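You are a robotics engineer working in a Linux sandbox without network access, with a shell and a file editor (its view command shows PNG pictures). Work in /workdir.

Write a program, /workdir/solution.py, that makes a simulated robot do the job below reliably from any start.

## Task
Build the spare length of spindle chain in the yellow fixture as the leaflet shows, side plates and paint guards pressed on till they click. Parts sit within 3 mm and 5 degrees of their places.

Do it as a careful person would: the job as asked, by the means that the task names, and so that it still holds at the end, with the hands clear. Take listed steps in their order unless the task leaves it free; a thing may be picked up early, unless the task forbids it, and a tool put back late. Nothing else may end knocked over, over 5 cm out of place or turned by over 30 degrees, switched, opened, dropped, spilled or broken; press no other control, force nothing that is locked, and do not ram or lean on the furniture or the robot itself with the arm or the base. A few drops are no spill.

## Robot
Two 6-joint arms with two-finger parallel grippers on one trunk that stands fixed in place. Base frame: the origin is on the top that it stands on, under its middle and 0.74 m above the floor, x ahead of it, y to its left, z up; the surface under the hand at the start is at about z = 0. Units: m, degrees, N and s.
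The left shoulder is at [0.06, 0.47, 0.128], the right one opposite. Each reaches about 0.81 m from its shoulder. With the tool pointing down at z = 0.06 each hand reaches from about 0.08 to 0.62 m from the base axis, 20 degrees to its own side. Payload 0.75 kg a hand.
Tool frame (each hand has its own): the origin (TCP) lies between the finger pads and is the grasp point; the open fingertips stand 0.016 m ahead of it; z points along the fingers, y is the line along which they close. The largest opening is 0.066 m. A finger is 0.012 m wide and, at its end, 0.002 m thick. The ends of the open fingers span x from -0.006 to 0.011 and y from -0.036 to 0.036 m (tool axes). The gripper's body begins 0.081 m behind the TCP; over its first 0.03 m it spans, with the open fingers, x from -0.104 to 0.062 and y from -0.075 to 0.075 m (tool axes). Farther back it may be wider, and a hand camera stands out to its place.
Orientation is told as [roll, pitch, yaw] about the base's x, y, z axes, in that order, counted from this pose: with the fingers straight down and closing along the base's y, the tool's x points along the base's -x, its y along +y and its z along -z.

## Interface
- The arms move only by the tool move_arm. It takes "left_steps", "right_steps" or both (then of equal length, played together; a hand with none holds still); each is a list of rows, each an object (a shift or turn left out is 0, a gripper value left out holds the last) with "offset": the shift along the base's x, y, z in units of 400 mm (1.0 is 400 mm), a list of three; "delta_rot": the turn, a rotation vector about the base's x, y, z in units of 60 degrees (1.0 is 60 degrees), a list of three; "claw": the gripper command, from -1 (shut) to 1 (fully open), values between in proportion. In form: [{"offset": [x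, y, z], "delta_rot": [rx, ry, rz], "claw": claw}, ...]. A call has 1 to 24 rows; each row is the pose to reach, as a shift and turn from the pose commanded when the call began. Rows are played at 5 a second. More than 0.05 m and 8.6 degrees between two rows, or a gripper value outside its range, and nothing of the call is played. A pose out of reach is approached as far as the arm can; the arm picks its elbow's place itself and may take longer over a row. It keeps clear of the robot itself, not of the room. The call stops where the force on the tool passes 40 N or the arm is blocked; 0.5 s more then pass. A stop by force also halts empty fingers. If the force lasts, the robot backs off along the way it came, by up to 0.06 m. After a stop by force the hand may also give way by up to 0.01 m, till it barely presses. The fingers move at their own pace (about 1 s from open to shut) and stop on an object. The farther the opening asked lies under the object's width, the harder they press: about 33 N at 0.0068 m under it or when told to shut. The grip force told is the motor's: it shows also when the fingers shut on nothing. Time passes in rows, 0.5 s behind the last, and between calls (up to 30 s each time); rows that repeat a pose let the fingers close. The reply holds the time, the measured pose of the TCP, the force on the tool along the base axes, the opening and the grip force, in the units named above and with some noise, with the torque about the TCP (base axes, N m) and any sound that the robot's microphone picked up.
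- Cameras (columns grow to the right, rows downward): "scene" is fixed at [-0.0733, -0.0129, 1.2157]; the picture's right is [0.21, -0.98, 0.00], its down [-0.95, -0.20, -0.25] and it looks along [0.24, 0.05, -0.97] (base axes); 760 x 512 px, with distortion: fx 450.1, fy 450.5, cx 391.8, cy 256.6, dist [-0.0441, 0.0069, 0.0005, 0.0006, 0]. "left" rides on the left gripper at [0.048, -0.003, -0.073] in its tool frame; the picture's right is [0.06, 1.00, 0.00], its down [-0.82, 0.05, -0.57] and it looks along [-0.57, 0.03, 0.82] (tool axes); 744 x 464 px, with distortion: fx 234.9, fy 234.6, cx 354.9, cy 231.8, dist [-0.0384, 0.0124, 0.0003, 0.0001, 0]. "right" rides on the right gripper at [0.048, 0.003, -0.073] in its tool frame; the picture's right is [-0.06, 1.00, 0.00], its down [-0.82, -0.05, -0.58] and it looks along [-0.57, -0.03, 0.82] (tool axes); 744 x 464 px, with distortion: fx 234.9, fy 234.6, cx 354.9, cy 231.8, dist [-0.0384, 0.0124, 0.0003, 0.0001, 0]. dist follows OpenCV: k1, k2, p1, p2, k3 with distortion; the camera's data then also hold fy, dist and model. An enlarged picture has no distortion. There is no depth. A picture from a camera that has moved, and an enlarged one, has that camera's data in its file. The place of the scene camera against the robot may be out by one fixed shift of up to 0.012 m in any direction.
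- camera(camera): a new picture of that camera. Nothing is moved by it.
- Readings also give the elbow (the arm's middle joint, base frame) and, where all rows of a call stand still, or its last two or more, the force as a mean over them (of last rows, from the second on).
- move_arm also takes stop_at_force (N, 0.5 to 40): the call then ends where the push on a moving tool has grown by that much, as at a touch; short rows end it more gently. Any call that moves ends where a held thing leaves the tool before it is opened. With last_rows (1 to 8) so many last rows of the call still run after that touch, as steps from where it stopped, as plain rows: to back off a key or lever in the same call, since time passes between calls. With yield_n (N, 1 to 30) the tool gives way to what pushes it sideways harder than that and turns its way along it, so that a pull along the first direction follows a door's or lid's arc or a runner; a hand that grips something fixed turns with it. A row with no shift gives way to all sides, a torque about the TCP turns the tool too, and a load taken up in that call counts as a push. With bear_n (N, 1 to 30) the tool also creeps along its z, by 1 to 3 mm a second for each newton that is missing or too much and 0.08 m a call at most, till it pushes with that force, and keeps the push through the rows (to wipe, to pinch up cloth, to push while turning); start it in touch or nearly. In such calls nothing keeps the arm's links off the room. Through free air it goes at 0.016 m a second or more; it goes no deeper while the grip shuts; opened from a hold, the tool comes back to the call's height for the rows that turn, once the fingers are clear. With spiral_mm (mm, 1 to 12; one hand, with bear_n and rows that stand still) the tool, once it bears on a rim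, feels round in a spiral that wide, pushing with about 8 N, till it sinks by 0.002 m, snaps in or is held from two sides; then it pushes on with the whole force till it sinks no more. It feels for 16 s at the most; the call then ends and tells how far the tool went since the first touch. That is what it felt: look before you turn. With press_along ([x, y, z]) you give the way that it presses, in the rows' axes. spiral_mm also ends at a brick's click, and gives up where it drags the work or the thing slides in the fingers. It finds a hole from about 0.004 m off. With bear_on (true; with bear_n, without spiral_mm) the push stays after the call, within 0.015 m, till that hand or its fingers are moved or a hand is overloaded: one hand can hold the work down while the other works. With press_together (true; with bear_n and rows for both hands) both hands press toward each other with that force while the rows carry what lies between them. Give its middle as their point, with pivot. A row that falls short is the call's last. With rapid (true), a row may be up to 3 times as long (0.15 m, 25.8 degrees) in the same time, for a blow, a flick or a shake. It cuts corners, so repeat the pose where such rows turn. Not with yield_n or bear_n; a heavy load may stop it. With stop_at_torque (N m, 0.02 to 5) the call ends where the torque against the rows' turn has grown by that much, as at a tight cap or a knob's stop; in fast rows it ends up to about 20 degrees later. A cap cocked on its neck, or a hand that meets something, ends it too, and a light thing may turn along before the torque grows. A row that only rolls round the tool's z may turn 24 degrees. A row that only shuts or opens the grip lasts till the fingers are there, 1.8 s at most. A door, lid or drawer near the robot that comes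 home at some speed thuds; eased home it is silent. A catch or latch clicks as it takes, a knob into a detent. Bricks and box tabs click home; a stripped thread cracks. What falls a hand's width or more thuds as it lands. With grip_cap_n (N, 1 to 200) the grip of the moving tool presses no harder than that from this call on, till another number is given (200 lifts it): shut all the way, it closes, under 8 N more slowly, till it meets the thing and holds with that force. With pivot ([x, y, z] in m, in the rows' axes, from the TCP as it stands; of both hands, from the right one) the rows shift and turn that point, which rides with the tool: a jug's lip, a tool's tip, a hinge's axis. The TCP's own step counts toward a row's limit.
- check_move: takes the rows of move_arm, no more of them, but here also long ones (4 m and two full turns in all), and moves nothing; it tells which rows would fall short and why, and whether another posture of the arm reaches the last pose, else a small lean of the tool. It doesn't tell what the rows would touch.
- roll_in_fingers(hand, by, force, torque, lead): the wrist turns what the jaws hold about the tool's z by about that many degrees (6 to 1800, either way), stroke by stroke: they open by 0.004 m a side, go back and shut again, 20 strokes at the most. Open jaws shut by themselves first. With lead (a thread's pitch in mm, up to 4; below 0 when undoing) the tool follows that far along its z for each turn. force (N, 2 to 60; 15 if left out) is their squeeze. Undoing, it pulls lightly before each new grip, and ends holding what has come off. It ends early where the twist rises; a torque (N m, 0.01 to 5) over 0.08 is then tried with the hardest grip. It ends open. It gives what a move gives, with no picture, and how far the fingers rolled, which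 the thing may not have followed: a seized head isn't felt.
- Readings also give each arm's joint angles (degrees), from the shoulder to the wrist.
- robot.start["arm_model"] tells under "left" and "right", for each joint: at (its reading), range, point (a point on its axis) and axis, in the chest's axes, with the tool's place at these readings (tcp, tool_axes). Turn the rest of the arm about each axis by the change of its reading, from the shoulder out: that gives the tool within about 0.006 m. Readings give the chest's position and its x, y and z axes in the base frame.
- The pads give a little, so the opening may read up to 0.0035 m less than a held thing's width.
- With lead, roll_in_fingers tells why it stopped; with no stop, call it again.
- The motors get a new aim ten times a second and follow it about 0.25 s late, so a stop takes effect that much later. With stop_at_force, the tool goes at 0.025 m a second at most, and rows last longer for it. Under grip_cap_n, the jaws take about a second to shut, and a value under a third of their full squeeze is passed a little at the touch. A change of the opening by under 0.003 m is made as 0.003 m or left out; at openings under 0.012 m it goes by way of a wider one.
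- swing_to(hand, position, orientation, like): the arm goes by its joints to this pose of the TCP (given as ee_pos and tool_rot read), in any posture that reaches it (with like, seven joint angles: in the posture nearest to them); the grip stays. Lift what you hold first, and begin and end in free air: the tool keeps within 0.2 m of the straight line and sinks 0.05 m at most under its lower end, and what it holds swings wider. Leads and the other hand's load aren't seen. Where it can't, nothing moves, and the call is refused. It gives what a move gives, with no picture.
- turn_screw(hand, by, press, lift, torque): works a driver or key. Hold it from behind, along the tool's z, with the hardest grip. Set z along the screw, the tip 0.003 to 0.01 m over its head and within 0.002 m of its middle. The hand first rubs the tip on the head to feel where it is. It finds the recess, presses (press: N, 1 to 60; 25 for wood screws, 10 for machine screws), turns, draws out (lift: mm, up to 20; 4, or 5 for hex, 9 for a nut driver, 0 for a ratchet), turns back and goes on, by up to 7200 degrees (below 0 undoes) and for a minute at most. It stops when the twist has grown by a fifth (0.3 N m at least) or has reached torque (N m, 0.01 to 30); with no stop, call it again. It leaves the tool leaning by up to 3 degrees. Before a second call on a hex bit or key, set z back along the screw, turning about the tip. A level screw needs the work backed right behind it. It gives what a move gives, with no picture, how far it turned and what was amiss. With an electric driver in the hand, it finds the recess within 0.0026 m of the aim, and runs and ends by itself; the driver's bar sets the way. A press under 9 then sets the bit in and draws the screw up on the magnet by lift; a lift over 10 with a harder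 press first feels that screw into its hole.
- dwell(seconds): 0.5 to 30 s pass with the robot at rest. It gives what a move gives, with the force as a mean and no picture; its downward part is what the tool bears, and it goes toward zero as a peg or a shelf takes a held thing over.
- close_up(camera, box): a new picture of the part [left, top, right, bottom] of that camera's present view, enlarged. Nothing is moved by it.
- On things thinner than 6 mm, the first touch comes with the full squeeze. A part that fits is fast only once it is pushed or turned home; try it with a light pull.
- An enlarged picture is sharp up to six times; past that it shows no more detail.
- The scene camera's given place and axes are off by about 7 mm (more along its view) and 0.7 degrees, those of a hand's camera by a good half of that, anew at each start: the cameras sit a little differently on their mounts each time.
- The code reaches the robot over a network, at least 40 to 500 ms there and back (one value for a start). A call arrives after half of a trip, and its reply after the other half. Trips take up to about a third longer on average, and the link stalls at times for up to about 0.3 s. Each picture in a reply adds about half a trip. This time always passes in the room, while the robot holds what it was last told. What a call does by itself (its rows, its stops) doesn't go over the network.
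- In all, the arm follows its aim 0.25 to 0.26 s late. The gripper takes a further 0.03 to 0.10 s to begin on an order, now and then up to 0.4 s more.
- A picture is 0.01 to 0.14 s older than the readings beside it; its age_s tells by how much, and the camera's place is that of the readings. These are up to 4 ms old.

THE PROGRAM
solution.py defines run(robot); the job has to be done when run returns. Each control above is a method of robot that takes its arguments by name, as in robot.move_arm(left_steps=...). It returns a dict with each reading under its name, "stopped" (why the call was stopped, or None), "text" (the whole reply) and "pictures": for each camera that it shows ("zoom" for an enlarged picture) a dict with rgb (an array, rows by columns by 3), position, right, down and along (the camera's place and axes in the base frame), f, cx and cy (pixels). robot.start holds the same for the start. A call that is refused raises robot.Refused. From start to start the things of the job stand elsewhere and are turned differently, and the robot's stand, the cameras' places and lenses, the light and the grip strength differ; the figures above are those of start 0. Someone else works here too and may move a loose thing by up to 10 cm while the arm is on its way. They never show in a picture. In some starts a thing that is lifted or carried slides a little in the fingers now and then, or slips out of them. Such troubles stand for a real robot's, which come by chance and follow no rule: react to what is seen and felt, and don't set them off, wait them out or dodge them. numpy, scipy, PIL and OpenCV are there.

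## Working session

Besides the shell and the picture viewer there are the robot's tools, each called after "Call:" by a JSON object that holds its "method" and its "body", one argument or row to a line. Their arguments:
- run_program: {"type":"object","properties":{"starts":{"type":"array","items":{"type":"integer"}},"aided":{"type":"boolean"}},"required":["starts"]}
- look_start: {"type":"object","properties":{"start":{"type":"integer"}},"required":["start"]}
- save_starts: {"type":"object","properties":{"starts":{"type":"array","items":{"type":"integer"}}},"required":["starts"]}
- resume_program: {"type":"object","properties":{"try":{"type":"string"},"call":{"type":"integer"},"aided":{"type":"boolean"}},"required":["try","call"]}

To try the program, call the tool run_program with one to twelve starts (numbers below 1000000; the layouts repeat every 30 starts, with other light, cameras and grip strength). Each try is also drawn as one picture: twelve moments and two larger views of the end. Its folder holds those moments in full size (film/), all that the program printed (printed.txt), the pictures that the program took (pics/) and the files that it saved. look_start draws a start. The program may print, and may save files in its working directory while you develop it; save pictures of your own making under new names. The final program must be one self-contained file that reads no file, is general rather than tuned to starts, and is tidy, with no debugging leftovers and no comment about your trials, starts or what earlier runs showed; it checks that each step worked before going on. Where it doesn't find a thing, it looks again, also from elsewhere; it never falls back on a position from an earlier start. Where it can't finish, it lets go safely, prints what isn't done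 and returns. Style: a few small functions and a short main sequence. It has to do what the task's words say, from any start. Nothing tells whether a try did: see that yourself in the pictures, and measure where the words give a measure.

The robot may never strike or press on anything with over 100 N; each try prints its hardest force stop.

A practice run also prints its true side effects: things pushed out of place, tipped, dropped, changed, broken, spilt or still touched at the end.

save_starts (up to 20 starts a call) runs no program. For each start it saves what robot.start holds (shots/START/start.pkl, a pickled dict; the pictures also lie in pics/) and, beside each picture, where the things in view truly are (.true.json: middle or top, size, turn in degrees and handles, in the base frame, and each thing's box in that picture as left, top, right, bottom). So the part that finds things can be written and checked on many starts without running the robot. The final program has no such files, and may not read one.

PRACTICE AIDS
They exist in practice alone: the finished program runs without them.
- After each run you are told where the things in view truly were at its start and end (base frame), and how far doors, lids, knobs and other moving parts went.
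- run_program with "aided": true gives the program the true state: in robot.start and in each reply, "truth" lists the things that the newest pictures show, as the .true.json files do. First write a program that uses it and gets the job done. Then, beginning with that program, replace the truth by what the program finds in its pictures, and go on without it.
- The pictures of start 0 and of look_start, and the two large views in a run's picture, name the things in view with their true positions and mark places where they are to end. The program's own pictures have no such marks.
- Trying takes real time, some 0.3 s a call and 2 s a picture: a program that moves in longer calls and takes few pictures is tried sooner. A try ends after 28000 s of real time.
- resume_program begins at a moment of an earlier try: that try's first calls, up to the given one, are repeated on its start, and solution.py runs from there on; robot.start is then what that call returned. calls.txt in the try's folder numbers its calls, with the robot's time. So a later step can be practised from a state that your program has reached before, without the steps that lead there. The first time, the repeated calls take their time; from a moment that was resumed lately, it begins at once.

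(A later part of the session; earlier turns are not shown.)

```bash
cd /workdir; cat src/a_geo.py src/b_kin.py src/b_parts.py
```

```text
"""Builds the spare length of spindle chain in the yellow fixture.

Parts are found by laying models of them on the hand cameras' pictures. The same pictures
show how far each arm's readings are out. Every part is looked at before it is taken,
measured in the fingers before it is set in, and checked when it sits."""
from collections import namedtuple
from copy import copy
from functools import cached_property
from itertools import product

import cv2
import numpy as np
from scipy.ndimage import gaussian_filter1d
from scipy.spatial import ConvexHull
from scipy.spatial.transform import Rotation
from scipy.special import expit

MM, DEG = 0.001, np.pi / 180
X, Y, Z = np.eye(3)
inv, norm = np.linalg.inv, np.linalg.norm


class Trouble(Exception):
    """A step did not work out."""


# ---------------------------------------------------------------- poses and shapes

def pose(place=(0, 0, 0), turn=(0, 0, 0)):
    """4x4 poses from places and rotation vectors, one or many."""
    R = Rotation.from_rotvec(np.reshape(turn, (-1, 3))).as_matrix().reshape(np.shape(turn) + (3,))
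    T = np.zeros(np.broadcast_shapes(R.shape[:-2], np.shape(place)[:-1]) + (4, 4))
    T[..., :3, :3], T[..., :3, 3], T[..., 3, 3] = R, place, 1
    return T


def twist(T):
    """Places and rotation vectors of poses, six numbers each."""
    turn = Rotation.from_matrix(T[..., :3, :3].reshape(-1, 3, 3)).as_rotvec()
    return np.concatenate([T[..., :3, 3], turn.reshape(T.shape[:-2] + (3,))], -1)


def apply(T, points):
    return np.asarray(points) @ T[:3, :3].T + T[:3, 3]


def raised(T, height):
    return pose(np.multiply.outer(height, Z)) @ T


def unit(v):
    return v / (norm(v, axis=-1, keepdims=True) + 1e-12)


def spins(count, whole=360):
    return pose(turn=np.outer(np.arange(count) * whole / count * DEG, Z))


# How a surface differs from its surroundings in log red, green and blue.
DARK, LIGHT, YELLOW, GREY, CHROME = (-.3, -1.8, 1.2), (1.5, -.8, .2), (.6, .4, -1), (0.1, -0.1, 0.1), (0, 0, 0)


class Solid:
    """A convex piece of a thing, given by points in mm; without a tone it only hides what is behind it."""

    def __init__(self, points, tone=None):
        self.points = np.asarray(points, float) * MM
        hull = ConvexHull(self.points)
        self.tone, self.faces = tone, hull.equations
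        self.planes = np.unique(hull.equations.round(7), axis=0)
        face, corner = np.nonzero(hull.neighbors > np.arange(len(hull.simplices))[:, None])
        self.sides = np.c_[face, hull.neighbors[face, corner]]
        self.ends = self.points[np.c_[hull.simplices[face, (corner + 1) % 3], hull.simplices[face, (corner + 2) % 3]]]
        self.middle = self.points.mean(0)
        self.radius = norm(self.points - self.middle, axis=1).max()

    def at(self, T):
        return Solid(apply(T, self.points) / MM, self.tone)

    def edges(self, eye):
        """End points of the edges that form the outline as seen from the eye."""
        return self.ends[(self.faces @ np.r_[eye, 1] > 0)[self.sides].sum(1) == 1]

    def met(self, points, eye, margin=0.0):
        """Where the rays from the eye enter the solid, as shares of the way to the points; infinite if they pass it."""
        share = np.full(len(points), np.inf)
        near = unit(points - eye) @ (self.middle - eye) > np.sqrt(max(0, norm(self.middle - eye) ** 2 - (self.radius + margin) ** 2))
        if near.any():
            rise = (points[near] - eye) @ self.planes[:, :3].T
            t = (margin - self.planes @ np.r_[eye, 1]) / np.where(rise == 0, 1e-12, rise)
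            enter, leave = np.where(rise < 0, t, 0).max(1), np.where(rise >= 0, t, np.inf).min(1)
            share[near] = np.where(enter <= leave, enter, np.inf)
        return share


def rings(profile, at=(0, 0)):
    """Points of a turned piece, from (radius, height) pairs."""
    return [(at[0] + r * np.cos(a), at[1] + r * np.sin(a), z) for r, z in profile for a in np.arange(24) * 15 * DEG]


def lathe(profile, tone, at=(0, 0)):
    return Solid(rings(profile, at), tone)


def disc(radius, height, tone, at=(0, 0)):
    return lathe([(radius, height + 0.04), (radius, height + 0.08)], tone, at)


def block(xs, ys, zs, tone, round_by=0.0):
    corners = np.array([(x, y, z) for x in xs for y in ys for z in zs], float)
    out = np.sign(corners - corners.mean(0))
    ways = unit(np.array([(i, j, k) for i in (0, 1) for j in (0, 1) for k in (0, 1)][1:], float))
    return Solid(np.concatenate([corners + round_by * out * (way - 1) for way in ways]), tone)


def link_plate(low, high, tone):
    def half(s):
        return rings([(8, low), (8, high)], (s * 17.5, 0)) + [(s * 5, y, z) for y in (-5.5, 5.5) for z in (low, high)]
    return [Solid(half(-1), tone), Solid(half(1), tone), block((-5, 5), (-5.5, 5.5), (low, high), tone)]
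from a_geo import *
# ---------------------------------------------------------------- the arm's build

UPPER, FORE, HAND, CRANK = 0.3059, 0.3, 0.2, 11.31 * DEG
OFFSETS = [(0, 0, 0), (0, 0, 0), (0.06, 0, 0.3), (0.2, 0, 0), (0.1, 0, 0), (0, 0, 0)]
AXES = np.array([Z, Y, Y, X, Y, X])
FLANGE = pose(HAND * X, 90 * DEG * Y)
DOWN = pose(turn=180 * DEG * Y)
MASSES = [(1, (0.02, 0, 0.2), 0.8), (2, (0.1, 0, 0), 0.32), (3, (0.05, 0, 0), 0.41), (4, (0.045, 0, 0.01), 0.12), (5, (0.11, 0, 0.015), 0.6)]
# How far each joint sags per newton metre, and how far friction holds it back, unloaded and per newton metre.
SAG = np.array([0, 0.175, 0.16, 0.55, 0.17, 0]) * DEG
FRICTION, GEARING = np.array([(0.26, 0.3, 0.44, 0.11, 0.15, 0.32), (0, 0.06, 0, 0, 0, 0)]) * DEG
# The torque with which each joint pulls toward its aim, per radian.
STIFFNESS = np.array([43, 265, 227, 10.4, 37.1, 10.4])


def chain(shoulder, q):
    """Poses of the six links and of the tool, for one set of joint angles or many."""
    links = [pose(shoulder)]
    for j in range(6):
        links.append(links[-1] @ pose(OFFSETS[j], q[..., j, None] * AXES[j]))
    return links[1:] + [links[-1] @ FLANGE]


def joints_for(shoulder, T):
    """Joint angles for tool poses, with the elbow up and the wrist bent down; an all but straight arm where out of reach."""
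    x, y, h = np.moveaxis(T[..., :3, 3] - HAND * T[..., :3, 2] - shoulder, -1, 0)
    waist, far = np.arctan2(y, x), np.sqrt(x * x + y * y + h * h).clip(0.05, UPPER + FORE - 1 * MM)
    lift = np.arctan2(np.hypot(x, y), h) - np.arccos((UPPER ** 2 + far ** 2 - FORE ** 2) / (2 * UPPER * far)) - CRANK
    bend = np.pi / 2 + CRANK - np.arccos((UPPER ** 2 + FORE ** 2 - far ** 2) / (2 * UPPER * FORE))
    W = pose(turn=-(lift + bend)[..., None] * Y) @ pose(turn=-waist[..., None] * Z) @ T @ inv(FLANGE)
    return np.stack([waist, lift, bend, np.arctan2(W[..., 1, 0], -W[..., 2, 0]), np.arccos(W[..., 0, 0].clip(-1, 1)),
                     np.arctan2(W[..., 0, 1], W[..., 0, 2])], -1)


def loads(q):
    """The torque of the arm's own weight on each joint."""
    links, torque = chain(np.zeros(3), q), np.zeros(q.shape)
    for k, middle, mass in MASSES:
        for j in range(1, k + 1):
            lever = (links[k] @ [*middle, 1] - links[j][..., 3])[..., :3]
            torque[..., j] += (np.cross(lever, -9.81 * mass * Z) * (links[j][..., :3, :3] @ AXES[j])).sum(-1)
    return torque


def bend(q, push):
    """How far past q the joints must aim for the fingertips to push down with this force."""
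    links = chain(np.zeros(3), q)
    tips = links[-1] @ [0, 0, 16 * MM, 1]
    torque = [(np.cross((tips - link[..., 3])[..., :3], -Z) * (link[..., :3, :3] @ axis)).sum(-1) for link, axis in zip(links, AXES)]
    return np.stack(torque, -1) * np.reshape(push, (-1, 1)) / STIFFNESS
from b_kin import *
# ---------------------------------------------------------------- the things of the job


def finger_solids(gap):
    """The fingers as the hand's camera sees them, in the tool's frame."""
    tip = [(x, y, 16) for x in (-3, 7) for y in (0, 1.6)]
    waist = [(-13.7, 2.9, -15), (12.8, 2.9, -15), (-13.7, 12, -15), (12.8, 16, -15)]
    root = [(-25, 4, -70), (-25, 24, -70), (18, 4, -70), (28, 5, -48), (28, 23, -48), (20, 24, -70)]
    return [Solid([(x, s * (gap / 2 / MM + y), z) for x, y, z in points], tone)
            for points, tone in ((tip + waist, DARK), (waist + root, None)) for s in (-1, 1)]


class Hold:
    """A way to hold a part.

    The fingers close on the contact point, which lies depth behind their tips, along the part's y turned
    by closing. tilt turns the tool about that line; a positive one brings the camera down. For a flat
    part the tips sink farther, till they touch what it lies on."""

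    def __init__(self, contact, closing, width, depth, tilt, cost, sink=0):
        self.contact, self.width, self.cost, self.sink = np.multiply(contact, MM), width * MM, cost, sink * MM
        self.opening = self.width + 9 * MM
        self.tool = pose(self.contact, np.multiply(closing, DEG)) @ pose(turn=-tilt * DEG * Y) @ DOWN @ pose((-2 * MM, 0, (depth - 16) * MM))


def grips(contact, closing, width, depth, tilts, cost=0.0, sink=0):
    """Holds with these tilts, of which the first is liked best."""
    return [Hold(contact, closing, width, depth, tilt, cost + ((tilt - tilts[0]) / 30) ** 2, sink) for tilt in tilts]


def presses(contact, closings, tilts):
    """Poses in which the lowest edge of the shut fingertips meets the contact point."""
    return np.array([Hold(contact, closing * Z, 0, 0, tilt, 0).tool @ pose(-4 * MM * np.sign(tilt) * X) for closing in closings for tilt in tilts])


class Kind:
    """A sort of thing.

    boxes stand for it in collision checks: middle, half sizes and rounding in mm. rests are the poses in
    which it can lie on the table, and turns the moves that leave it looking the same. holds serve to set
    it in, spare holds only to move it, and presses are poses of the shut fingers that click it home.
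    rise is how far above a hold the fingers are clear of it."""

    def __init__(self, name, tone, solids, boxes, rests=(np.eye(4),), turns=spins(2), holds=(), spare=(), presses=None):
        self.name, self.tone, self.solids, self.boxes = name, tone, solids, np.array(boxes) * MM
        self.rests, self.turns, self.holds, self.spare, self.presses = rests, turns, list(holds), list(spare), presses
        self.shades = {DARK: (1, 0, 0), YELLOW: (0, 0, 1)}.get(tone, (0, 1, name in ('tray', 'leaflet')))
        self.points = np.concatenate([solid.points for solid in solids])
        self.middle = (self.points.min(0) + self.points.max(0)) / 2
        self.rise = 0.08 if self.points[:, 2].max() > 0.1 else 0.045


def lying(height, lean=0.0):
    """The rest of a part on its side, its foot's middle at the height and its top lower by the lean."""
    return pose(height * MM * Z, (90 + lean) * DEG * X)


def pin(u, top):
    return lathe([(3.5, 3.1), (3.5, top - 2.5), (2.25, top)], CHROME, (u, 0))


ENDS = (-17.5, 17.5)
PLATE_BOX = (0, 0, 1.5, 24, 6.5, 0, 1.5)
TILTS = (0, 10, -10, 20, -20, 30, -30, 40, -40, 50, -50, 60, -60)
SPINDLE_TILTS, STEEP_TILTS = (20, 10, 0, 30), np.array([50, 60, 40, 70, 80, 90])

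PIN_LINK = Kind(
    'pin link', DARK, link_plate(0, 3, DARK) + [pin(u, 46) for u in ENDS],
    [PLATE_BOX] + [(u, 0, 23, 0, 0, 19.5, 3.5) for u in ENDS], (np.eye(4), lying(8, 6)),
    holds=grips((0, 0, 16), 90 * Z, 42, 5, TILTS),
    spare=[hold for a in (0, 45, -45) for hold in grips((17.5, 0, 30), a * Z, 7, 6, TILTS, 1)])
ROLLER_LINK = Kind(
    'roller link', DARK, link_plate(0, 3, DARK) + link_plate(15, 18, DARK)
    + [lathe([(7.9, 3), (7.9, 15)], DARK, (u, 0)) for u in ENDS] + [disc(4.7, 18, CHROME, (u, 0)) for u in ENDS],
    [(0, 0, 9, 22, 4.5, 5.5, 3.5)], (np.eye(4), lying(8)),
    holds=grips((0, 0, 16.5), 0 * Z, 11, 8, TILTS[:5]) + grips((0, 0, 12), 90 * Z, 51, 6, TILTS, 0.3),
    spare=[hold for a in (0, 22, -22) for hold in grips((17.5, 0, 12), a * Z, 16, 6, TILTS, 1)])
SIDE_PLATE = Kind(
    'side plate', YELLOW, link_plate(0, 3, YELLOW) + [disc(3.8, 3, GREY, (u, 0)) for u in ENDS], [PLATE_BOX],
    holds=grips((0, 0, 1.5), 0 * Z, 11, 7, TILTS[:9]) + grips((0, 0, 1.5), 90 * Z, 51, 4, TILTS[:9], 1.5)
    + grips((0, 0, 1.5), 0 * Z, 11, -1, TILTS[:5], 2, 5) + grips((0, 0, 1.5), 90 * Z, 51, -1, TILTS[:5], 2.5, 5),
    spare=grips((0, 0, 1.5), 0 * Z, 11, -1, TILTS[5:9], 3, 5) + [Hold((17.5, 0, 1.5), a * Z, 16, -1, 0, 3, 5) for a in (0, 22, -22)],
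    presses=presses((0, 0, 3), range(0, 180, 15), TILTS[:5]))
BLACK_SPINDLE = Kind(
    'black spindle', DARK, [lathe(profile, DARK) for profile in ([(7, 0), (7, 22)], [(5.5, 22), (5.5, 117)], [(4, 117), (4, 131.3), (3, 133)])],
    [(0, 0, 11, 0, 0, 5, 7), (0, 0, 66, 0, 0, 62, 5.5)], (lying(7, 0.9), np.eye(4)), spins(24),
    holds=grips((0, 0, 92), 0 * Z, 11, 8, SPINDLE_TILTS) + grips((0, 0, 107), 0 * Z, 11, 8, SPINDLE_TILTS, 0.7)
    + grips((0, 0, 72), 0 * Z, 11, 8, (40,), 2),
    spare=[hold for side in (1, -1) for hold in grips((0, 0, 72), 0 * Z, 11, 3, side * STEEP_TILTS, 1, 3)])
SILVER_SPINDLE = Kind(
    'silver spindle', CHROME,
    [lathe([(r, a), (r, b)], CHROME) for r, a, b in ((7, 0, 22), (5.5, 22, 33), (9.5, 33, 53), (5.5, 53, 125), (3.5, 125, 157))],
    [(0, 0, 11, 0, 0, 5, 7), (0, 0, 43, 0, 0, 3, 9.7), (0, 0, 78, 0, 0, 75, 5.5)], (lying(12.3, 3.1), np.eye(4)), spins(24),
    holds=grips((0, 0, 100), 0 * Z, 11, 8, SPINDLE_TILTS) + grips((0, 0, 115), 0 * Z, 11, 8, SPINDLE_TILTS, 0.7)
    + grips((0, 0, 72), 0 * Z, 11, 8, (40,), 2),
    spare=[hold for side in (1, -1) for hold in grips((0, 0, 72), 0 * Z, 11, 3, side * STEEP_TILTS, 1, 3)])
GUARD = Kind(
    'paint guard', LIGHT, [lathe([(9.3, 0), (10, 0.7), (10, 22), (7, 25)], LIGHT), lathe([(7, 25), (6, 41), (5, 42)], LIGHT)],
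    [(0, 0, 11, 0, 0, 3, 10.3), (0, 0, 32, 0, 0, 4, 7)], (lying(10), np.eye(4)), spins(24),
    holds=grips((0, 0, 14), 0 * Z, 20, 7, (50, 45, 55, 40, 60, 30, 70)) + grips((0, 0, 14), 0 * Z, 20, 7, (-45, -40, -50, -35), 1),
    spare=[hold for z, width, cost in ((13, 20, 0), (4, 20, 0.6), (33, 13, 0.9)) for side in (90, -90)
           for hold in grips((0, 0, z), 0 * Z, width, 5, np.add(TILTS, side), cost)]
    + [Hold((x, 0, 21), side * X, 42, 3, 0, 1 + abs(x) / 4) for x in (0, 4, -4) for side in (90, -90)],
    presses=presses((0, 0, 42), [0], TILTS[:7]))
SPINDLES = (BLACK_SPINDLE, SILVER_SPINDLE)

# A step of the leaflet, in mm: the places along the fixture, the height of the part's foot there, how far
# it slides down, how closely it must be aimed, how high it may stay when let go, and by how many degrees it may lean.
Step = namedtuple('Step', 'kind places height entry aim proud lean')
BLACK_PLACES = (-17.5, 17.5, -87.5, 87.5)
LEAFLET_STEPS = [Step(PIN_LINK, (0, -70, 70), 12, 6, 0.45, 1.6, 2.2), Step(ROLLER_LINK, (-35, 35, -105, 105), 15, 43, 0.7, 4, 7),
                 Step(SIDE_PLATE, (0, -70, 70), 33, 25, 0.7, 5, 5), Step(SILVER_SPINDLE, (-52.5, 52.5), 36, 22, 0.8, 5, 5),
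                 Step(BLACK_SPINDLE, BLACK_PLACES, 36, 22, 0.8, 5, 5), Step(GUARD, BLACK_PLACES, 154, 15, 1.0, 6, 7)]
NEEDED = {step.kind: len(step.places) for step in LEAFLET_STEPS}

FIXTURE = Kind(
    'fixture', YELLOW, [block((-149.3, 149.3), (-29.9, 29.9), (0, 12), YELLOW, 2)]
    + [block((-132.5, 132.5), (s * 8.4, s * 12.9), (10, 18), YELLOW, 1.2) for s in (-1, 1)]
    + [block((s * a, s * b), (-8.25, 8.25), (14.95, 15), GREY) for s in (-1, 1) for a, b in ((25.8, 44.2), (95.8, 132.5))]
    + [disc(4.55, 14, GREY, (u, v)) for u in (-139.4, 139.4) for v in (-20.9, 20.9)] + [pin(u, 36.2) for u in (-122.5, 122.5)],
    [(0, 0, 6, 148, 28.5, 4.5, 1.5), (0, 0, 15, 131, 12, 1.5, 1.5)] + [(u, 0, 25, 0, 0, 8, 3.5) for u in (-122.5, 122.5)])
RACK_PEGS, TRAY_ROWS = np.arange(-125, 126, 50), (-46, 0, 46)
RACK = Kind('rack', LIGHT, [block((-149, 149), (-24.6, 24.6), (0, 10), LIGHT, 1.5)],
            [(0, 0, 5, 148, 24, 4, 1)] + [(u, 0, 20, 0, 0, 10, 3.5) for u in RACK_PEGS])
TRAY = Kind('tray', LIGHT, [block((-34, 34), (-62, 62), (0, 10), LIGHT, 1.5)]
            + [lathe([(6, 10), (6, 20)], None, (u, v)) for u in ENDS for v in TRAY_ROWS],
            [(0, 0, 5, 33, 61, 4, 1)] + [(u, v, 15, 0, 0, 4, 6) for u in ENDS for v in TRAY_ROWS])
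LEAFLET = Kind('leaflet', LIGHT, [Solid([(x + d, y, z) for x, z in ((0, 3), (149, 260)) for y in (-210, 210) for d in (0, 2)], LIGHT)],
               [(50 + 0.577 * z, 0, z / 2 + 8, 50, 212, z / 2 + 8, 1) for z in range(0, 250, 20)], turns=spins(1))
STANDS = (RACK, TRAY, LEAFLET)
```

```bash
cd /workdir; cat src/c_see.py src/d_hand.py
```

```text
from b_parts import *
# ---------------------------------------------------------------- seeing

CELL = 2 * MM
TABLE = np.stack(np.meshgrid(np.arange(-0.06, 0.72, CELL), np.arange(-0.38, 0.6, CELL), [0.0], indexing='ij'), -1)[:, :, 0]


class View:
    """A picture from a hand's camera."""

    def __init__(self, picture, hand, close=False):
        self.hand, self.fingers, self.close = hand, finger_solids(hand.gap), close
        self.joints = joints_for(hand.shoulder, camera_pose(picture) @ inv(hand.told_mount))
        self.f = np.array([picture['f'], picture.get('fy', picture['f'])])
        self.centre = np.array([picture['cx'], picture['cy']])
        self.dist = np.asarray(picture.get('dist', np.zeros(5)), float)
        self.size = np.array(picture['rgb'].shape[1::-1])
        self.colour = cv2.GaussianBlur(picture['rgb'].astype(np.float32), (0, 0), 0.7) + 12

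    def camera(self):
        return self.hand.camera(self.joints)

    def tone(self, solid):
        """A solid's tone; close to the hand, which shades them, light things may look like anything."""
        return CHROME if solid.tone is None or self.close and solid.tone is LIGHT else solid.tone

    def project(self, points):
        """Pixels of points given in the camera's frame."""
        xy = points[..., :2] / np.maximum(points[..., 2:], 1e-3)
        r2 = np.minimum((xy ** 2).sum(-1, keepdims=True), 4)
        k1, k2, p1, p2, _ = self.dist
        skew = 2 * xy * (xy @ [p2, p1])[..., None] + r2 * [p2, p1]
        return (xy * (1 + k1 * r2 + k2 * r2 ** 2) + skew) * self.f + self.centre

    def shows(self, points):
        """Which points of the camera's frame lie in the picture and clear of the fingers."""
        pixels, mount = self.project(points), self.hand.mount()
        seen = ((pixels >= 2) & (pixels < self.size - 3)).all(-1) & (points[:, 2] > 0.02)
        for solid in self.fingers:
            seen[seen] = solid.met(apply(mount, points[seen]), mount[:3, 3], 0.7 * MM) > 1
        return seen

    @cached_property
    def likeness(self):
        """Maps of how dark, white and yellow the picture is against the table's colour."""
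        spots = apply(inv(self.camera()), TABLE[::5, ::5].reshape(-1, 3))
        d = np.log(self.colour / np.median(sample(self.colour, self.project(spots[self.shows(spots)])[None])[0], axis=0))
        yellow = expit((d @ np.float32(YELLOW) - 0.5) / 0.1)
        dark = expit(np.maximum((d[..., 2] - d[..., 1] - 0.1) / 0.015, (-d.mean(2) - 0.8) / 0.1)) * (1 - yellow)
        white = expit((d[..., 0] - d[..., 1] - 0.05) / 0.012) * (1 - dark - yellow)
        return np.dstack([dark, white, yellow])


def sample(image, pixels):
    return cv2.remap(image, pixels.astype(np.float32), None, cv2.INTER_LINEAR, borderMode=cv2.BORDER_REPLICATE)


def camera_pose(picture):
    axes = np.c_[picture['right'], picture['down'], picture['along']]
    return pose(picture['position'], Rotation.from_matrix(axes).as_rotvec())


def outline(view, solids, T, cover=(), spacing=6):
    """Visible edge points of solids at T in the camera's frame: points, pixels, normals and tones.

    Edges between like colours are left out. cover lists what else may hide the solids, as pairs of
    solids and their pose in the camera's frame."""
    eye, found = inv(T)[:3, 3], []
    for solid in solids:
        if solid.tone is not None:
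            ends = solid.edges(eye)
            lengths = norm(np.diff(view.project(apply(T, ends)), axis=1)[:, 0], axis=1).clip(1e-6, 1500)
            total = np.r_[0, np.cumsum(lengths)]
            s = np.arange(spacing / 2, total[-1], spacing)
            k = np.searchsorted(total, s) - 1
            way = ends[k, 1] - ends[k, 0]
            points = ends[k, 0] + way * ((s - total[k]) / lengths[k])[:, None]
            out = np.cross(way, points - eye)
            out *= np.sign(((points - solid.middle) * out).sum(1))[:, None]
            found.append(np.c_[points, unit(way), unit(out), np.tile(view.tone(solid), (len(k), 1))])
    E = np.concatenate(found)
    E = E[view.shows(apply(T, E[:, :3]))]
    beside, nearest, behind = apply(T, E[:, :3] + 0.1 * MM * E[:, 6:9]), np.full(len(E), np.inf), np.zeros((len(E), 3))
    for others, place in [(solids, T), *cover]:
        points, origin = apply(inv(place), beside), inv(place)[:3, 3]
        for solid in others:
            share = solid.met(points, origin)
            behind[share < nearest], nearest = view.tone(solid), np.minimum(share, nearest)
    seen = (nearest > 0.997) & ((E[:, 9:] != behind).any(1) | (nearest > 1.02) & ~behind.any(1))
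    E, behind = E[seen], behind[seen]
    pixels, ahead, beyond = (view.project(apply(T, E[:, :3] + d * 1e-4)) for d in (0, E[:, 3:6], E[:, 6:9]))
    normals = unit(ahead - pixels) @ [[0, 1], [-1, 0]]
    normals *= np.sign((normals * (beyond - pixels)).sum(1))[:, None]
    return E[:, :3], pixels, normals, (E[:, 9:] - behind) * E[:, 9:].any(1)[:, None]


def edge_strength(view, pixels, normals, tones, reach):
    """How much each place along the normals looks like the expected edge, from 0 to 1."""
    s = np.arange(-reach, reach + 1)
    line = pixels[:, None] + s[:, None] * normals[:, None]
    across = (normals @ [[0, 1], [-1, 0]])[:, None]
    colour = sum(sample(view.colour, line + k * across) for k in (-2, 0, 2))
    step = -2.5 * gaussian_filter1d(colour, 1.0, axis=1, order=1) / gaussian_filter1d(colour, 12.0, axis=1, truncate=2)
    contrast = np.where(tones.any(1)[:, None], (step * tones[:, None]).sum(2), 0.6 * norm(step, axis=2))
    contrast = np.maximum(contrast - 0.01, 0)
    around = np.maximum(cv2.dilate(contrast, np.ones((1, 7), np.uint8)), 1e-6)
    return s, (contrast / around) ** 4 * around / (around + 0.08)


def fit(views, solids, T, spread, reach, cover=(), frame=np.eye(4)):
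    """Moves solids from the pose T till their edges lie on those in the pictures.

    spread is the expected error of T along and about the axes of frame, a pose on the solids.
    reach holds the distances within which edges are sought, pass by pass. Returns the pose,
    the share of edge points that were met and the weight of the evidence (6 x 6)."""
    def moved(x):
        return T @ frame @ pose(x[..., :3], x[..., 3:]) @ inv(frame)

    x, prior, eyes = np.zeros(6), np.diag(1 / np.square(spread)), [inv(view.camera()) for view in views]
    for distance in reach:
        lines = []
        for view, eye in zip(views, eyes):
            points, pixels, normals, tones = outline(view, solids, eye @ moved(x), [(s, eye @ at) for s, at in cover])
            if len(points) > 5:
                nudged = view.project(np.array([apply(eye @ M, points) for M in moved(x + 1e-6 * np.eye(6))]))
                scale = view.f[0] / np.median(apply(eye @ moved(x), points)[:, 2])
                lines.append((((nudged - pixels) * normals).sum(2).T * 1e6,
                              *edge_strength(view, pixels, normals, tones, max(4, int(distance * scale)))))
        if not lines:
            return T, 0.0, 0 * prior
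        dx = np.zeros(6)
        for shrink in np.repeat(0.6 * 0.7 ** np.arange(5), 3):
            A, b, met = prior.copy(), -prior @ x, []
            for J, s, strength in lines:
                width = max(1.0, shrink * s[-1])
                w = strength * np.exp(-0.5 * ((s - (J @ dx)[:, None]) / width) ** 2)
                mass = w.sum(1)
                trust = mass / (mass + 0.3) / (6 * width ** 2)
                A += J.T @ (J * trust[:, None])
                b += J.T @ (trust * (w @ s) / (mass + 1e-9))
                met.append(w.max(1))
            dx = np.linalg.solve(A, b)
        x = x + dx
    return moved(x), np.concatenate(met).mean(), A - prior


def best_fit(views, solids, guesses, spread, reach, cover=(), frame=np.eye(4)):
    """The best of the fits from several guesses; the first one wins a near tie."""
    fits = [fit(views, solids, T, spread, reach, cover, frame) for T in guesses]
    return fits[np.argmax([score + 0.04 * (k == 0) for k, (_, score, _) in enumerate(fits)])]


def nearby(T, distance):
    """A pose, and the same shifted to six sides."""
    return [T] + [pose(distance * turn[:3, 0]) @ T for turn in spins(6)]


def fit_askew(views, kind, T, cover):
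    """The pose of a part near T that may lean any way, and the share of its edge points that were met."""
    for angle in (14 * DEG, 9 * DEG):
        guesses = [T @ pose(kind.middle, angle * way) @ pose(-kind.middle) for way in (0 * X, X, -X, Y, -Y)]
        T, score, _ = best_fit(views, kind.solids, guesses, [6 * MM] * 3 + [0.1] * 3, np.array([9, 5, 2, 1]) * MM, cover, pose(kind.middle))
    return T, score


def top_view(views, height):
    """The likeness maps of all views laid on a level plane; where none sees it, they are undecided."""
    layers = []
    for view in views:
        camera = view.camera()
        points = apply(inv(camera), TABLE + height * Z)
        seen = norm(points, axis=2) < 1.9 * camera[2, 3]
        seen[seen] = view.shows(points[seen])
        layers.append(np.where(seen[..., None], sample(view.likeness, view.project(points)), np.float32(2)))
    layers = np.sort(layers, axis=0)
    count = (layers < 2).sum(0, keepdims=True)
    middle = sum(np.take_along_axis(layers, k, 0)[0] for k in (np.maximum(count - 1, 0) // 2, count // 2)) / 2
    return np.where(count[0], middle, np.float32(0.3))


def template(kind, T):
    """The footprint of a thing at T as two filters: its inside, and a ring around it."""
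    half = int(norm(apply(T, kind.points)[:, :2], axis=1).max() / CELL) + 6
    inside = np.zeros((2 * half + 1,) * 2, np.uint8)
    for solid in kind.solids:
        if solid.tone is kind.tone:
            corners = np.round((apply(T, solid.points)[:, 1::-1] / CELL + half) * 16).astype(np.int32)
            cv2.fillConvexPoly(inside, cv2.convexHull(corners), 1, shift=4)
    away = cv2.distanceTransform(1 - inside, cv2.DIST_L2, 3)
    ring = (away > 1) & (away < 5)
    if kind is LEAFLET:
        ahead = (np.moveaxis(np.indices(inside.shape), 0, -1) - half) @ T[:2, 0] * CELL
        inside, ring = inside * (ahead < 0.02), ring & (ahead < 0.02)
    return [(mask / mask.sum()).astype(np.float32) for mask in (inside, ring)]


def matches(top, kind, rest, allowed, count):
    """The poses whose footprints match the top view best, within the allowed cells."""
    like = top @ np.float32(kind.shades)
    rest = pose(-(apply(rest, kind.middle) * (1, 1, 0) * (kind is not LEAFLET))) @ rest
    size = norm(kind.points, axis=1).max()
    turns = spins(int(np.clip(size / 1.2 / MM, 24, 120))) @ rest
    around = 1 - (like + top.sum(2)) / 2
    scores = np.array([cv2.filter2D(like, -1, inside) + cv2.filter2D(around, -1, ring) - 1
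                       for inside, ring in (template(kind, T) for T in turns)])
    best, found = scores.max(0) * allowed, []
    while len(found) < count and best.max() > 0.25:
        at = np.unravel_index(best.argmax(), best.shape)
        found.append(pose(TABLE[at]) @ turns[scores[:, at[0], at[1]].argmax()])
        best[norm(TABLE - TABLE[at], axis=2) < 0.028] = 0
    return found


def agreement(views, kind, T, cover=()):
    """How well the pictures show the thing's colour inside its outline and not outside, up to 1."""
    steps = []
    for view in views:
        eye = inv(view.camera())
        _, pixels, normals, tones = outline(view, kind.solids, eye @ T, [(s, eye @ at) for s, at in cover], 3)
        own = tones @ kind.tone > 0.5
        if own.any():
            inner, outer = sample(view.likeness, pixels[own] + np.array([-2, 2])[:, None, None] * normals[own]) @ kind.shades
            steps.append(inner - outer)
    return np.concatenate(steps).mean() if steps else 0.0


def level_frame(kind, T):
    """The frame on a thing at T that has its middle and the base's axes."""
    return inv(T) @ pose(apply(T, kind.middle))
from c_see import *
# ---------------------------------------------------------------- moving an arm

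OPEN = 0.066
# Expected errors of an arm: joint zeros, give per newton metre, the camera's place and turn on its mount.
ARM_SPREAD = np.r_[np.array([1.5, 1.5, 1.5, 4, 4, 4]) * DEG, np.array([1e-3, .15, .2, 1, 1, 1e-3]) * DEG, [0.1 * MM] * 3, [0.4 * DEG] * 3]


class Hand:
    """One arm. Poses and joint angles are true ones unless they are called read or aimed."""

    def __init__(self, robot, side):
        self.robot, self.side = robot, side
        self.shoulder = np.array([0.06, 0.47 if side == 'left' else -0.47, 0.128])
        self.errors, self.shift, self.lag = np.zeros(18), np.zeros(3), np.zeros(6)
        self.held, self.in_hand, self.aim, self.clicked = None, None, None, False
        self.note(robot.start)
        self.told_mount = inv(chain(self.shoulder, self.read)[-1]) @ camera_pose(robot.start['pictures'][side])
        self.wide = View(robot.start['pictures'][side], self)

    def note(self, reply):
        turn = Rotation.from_euler('xyz', reply[self.side + '_tool_rot'], degrees=True).as_rotvec()
        self.read = joints_for(self.shoulder, pose(reply[self.side + '_ee_pos'], turn) @ DOWN)
        self.gap, self.reply = reply[self.side + '_finger_gap'], reply
        self.clicked |= any(sound in str(reply.get('heard')) for sound in ('snap', 'click'))

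    def true(self, read, errors=None):
        errors = self.errors if errors is None else errors
        return read + errors[..., :6] + errors[..., 6:12] * loads(read)

    def mount(self, errors=None):
        """The camera in the tool's frame; its errors turn it about the fingertips, which it is set by."""
        errors = self.errors if errors is None else errors
        tips = pose(16 * MM * Z)
        return tips @ pose(self.shift + errors[..., 12:15], errors[..., 15:]) @ inv(tips) @ self.told_mount

    def camera(self, read, errors=None):
        return chain(self.shoulder, self.true(read, errors))[-1] @ self.mount(errors)

    def tool(self):
        return chain(self.shoulder, self.true(self.read))[-1]

    def joints(self):
        return self.true(self.read)

    def play(self, path, gap=None, **options):
        """Follows rows of joint angles, aiming past sag and friction."""
        reads, ways = path + path - self.true(path), [np.zeros(6)]
        reads += path - self.true(reads)
        for step in np.diff(reads, axis=0, prepend=[self.read]):
            ways.append((ways[-1] + step / (0.05 * DEG)).clip(-1, 1))
        self.follow(reads - SAG * loads(reads) + (FRICTION + GEARING * abs(loads(reads))) * ways[1:] - self.lag, gap, **options)

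    def follow(self, aims, gap=None, **options):
        """Sends rows of aimed joint angles. A stop is trouble unless one was asked for."""
        if self.aim is None:
            self.sync()
        aims = spaced(self.shoulder, np.r_[[self.aim], aims])
        for first in range(0, len(aims), 24):
            base, rows = chain(self.shoulder, self.aim)[-1], chain(self.shoulder, aims[first:first + 24])[-1]
            self.send([{'offset': list((T[:3, 3] - base[:3, 3]) / 0.4), 'delta_rot': list(twist(T @ inv(base))[3:] / (60 * DEG)), **claw(gap)}
                       for T in rows], **options)
            self.aim = aims[first:first + 24][-1]
            if self.reply['stopped']:
                self.aim = None
                if options:
                    return
                raise Trouble(f"the {self.side} arm stopped: {self.reply['stopped']}")

    def send(self, rows, **options):
        self.note(self.robot.move_arm(**{self.side + '_steps': rows}, **options))

    def feel_in(self):
        """Bears down lightly and feels round for the way in."""
        self.send([{}] * 3, bear_n=5, press_along=[0, 0, -1], spiral_mm=2.5)
        self.aim = None

    def force(self):  #DEV
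        return np.array(self.reply[self.side + '_ft_force'])  #DEV

    def sync(self):
        """Makes sure of the pose that rows count from, by naming it outright."""
        aim = self.read - SAG * loads(self.read)
        T = chain(self.shoulder, aim)[-1]
        turn = Rotation.from_matrix((T @ inv(DOWN))[:3, :3]).as_euler('xyz', degrees=True)
        self.note(self.robot.swing_to(hand=self.side, position=list(T[:3, 3]), orientation=list(turn)))
        self.aim = aim

    def line(self, goal, pace=0.02, **options):
        """Moves the tool straight to the goal, by about pace a row at most."""
        start = self.tool()
        step = twist(inv(start) @ goal)
        share = eased(max(norm(step[:3]) / pace, norm(step[3:]) / (5 * DEG)))[:, None]
        self.play(joints_for(self.shoulder, start @ pose(share * step[:3], share * step[3:])), **options)

    def lift(self, height, pace=0.012, **options):
        self.line(raised(self.tool(), height), pace, **options)

    def part(self):
        """The pose of what the fingers hold."""
        return self.tool() @ self.in_hand

    def miss(self, goal, point):
        """How far a point of the tool's frame is from where the goal puts it."""
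        return apply(self.tool(), point) - apply(goal, point)

    def settle(self, goal, point=np.zeros(3), within=1 * MM):
        """Comes down on the goal, the same way each time, till a point of the tool's frame is near enough."""
        q = joints_for(self.shoulder, goal)
        back = joints_for(self.shoulder, raised(goal, 8 * MM)) - q
        back = np.copysign(np.maximum(abs(back), 0.35 * DEG), back)
        for k in range(10):
            self.play(q + np.outer([1, 1, 1, 0.6, 0.3, 0.1, 0, 0, 0], back))
            note('  settle', miss=self.miss(goal, point) * 1000, q=(self.joints() - q) / DEG * 10)  #DEV
            if norm(self.miss(goal, point) * (1, 1, 0.3)) < within * (1 + k / 16):
                break
            self.lag = (self.lag + max(0.3, 0.8 - 0.2 * k) * (self.joints() - q)).clip(-2 * DEG, 2 * DEG)

    def set_gap(self, gap):
        """Opens or shuts the fingers while the arm stands."""
        self.send([claw(gap)])
        self.aim = None if self.reply['stopped'] else self.aim

    def look(self, points=None):
        """A picture, enlarged about the points if some are given."""
        if points is None:
            return View(self.robot.camera(camera=self.side)['pictures'][self.side], self)
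        pixels = self.wide.project(apply(inv(self.camera(self.read)), points))
        low, high = pixels.min(0).clip(0, self.wide.size), pixels.max(0).clip(0, self.wide.size)
        half = self.wide.size * np.clip(((high - low) / self.wide.size).max(), 0.2, 0.8) / 2
        middle = np.clip((low + high) / 2, half, self.wide.size - half)
        return View(self.robot.close_up(camera=self.side, box=[*(middle - half), *(middle + half)])['pictures']['zoom'], self, True)


def claw(gap):
    return {} if gap is None else {'claw': float(np.clip(2 * gap / OPEN - 1, -1, 1))}


def eased(rows):
    """Shares of a way for a move of so many full rows, with a soft start and a softer end."""
    for n in range(1, 200):
        speeds = np.minimum(1, np.minimum((np.arange(n) + 1) / 2, ((n - np.arange(n)) / 3.5) ** 1.5))
        if speeds.sum() >= rows:
            break
    return np.cumsum(speeds) / speeds.sum()


def strides(shoulder, path):
    """The steps along a path of joint angles, in units of the longest row."""
    T = chain(shoulder, path)[-1]
    steps = twist(inv(T[:-1]) @ T[1:])
    return np.maximum(norm(steps[:, :3], axis=1) / 0.048, norm(steps[:, 3:], axis=1) / (8.3 * DEG))


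def spaced(shoulder, path):
    """The path after its first row, with rows put in where a step is too long."""
    while (steps := strides(shoulder, path)).max() >= 1:
        path = np.concatenate([path[:1]] + [np.linspace(a, b, int(n) + 2)[1:] for a, b, n in zip(path, path[1:], steps)])
    return path[1:]
```

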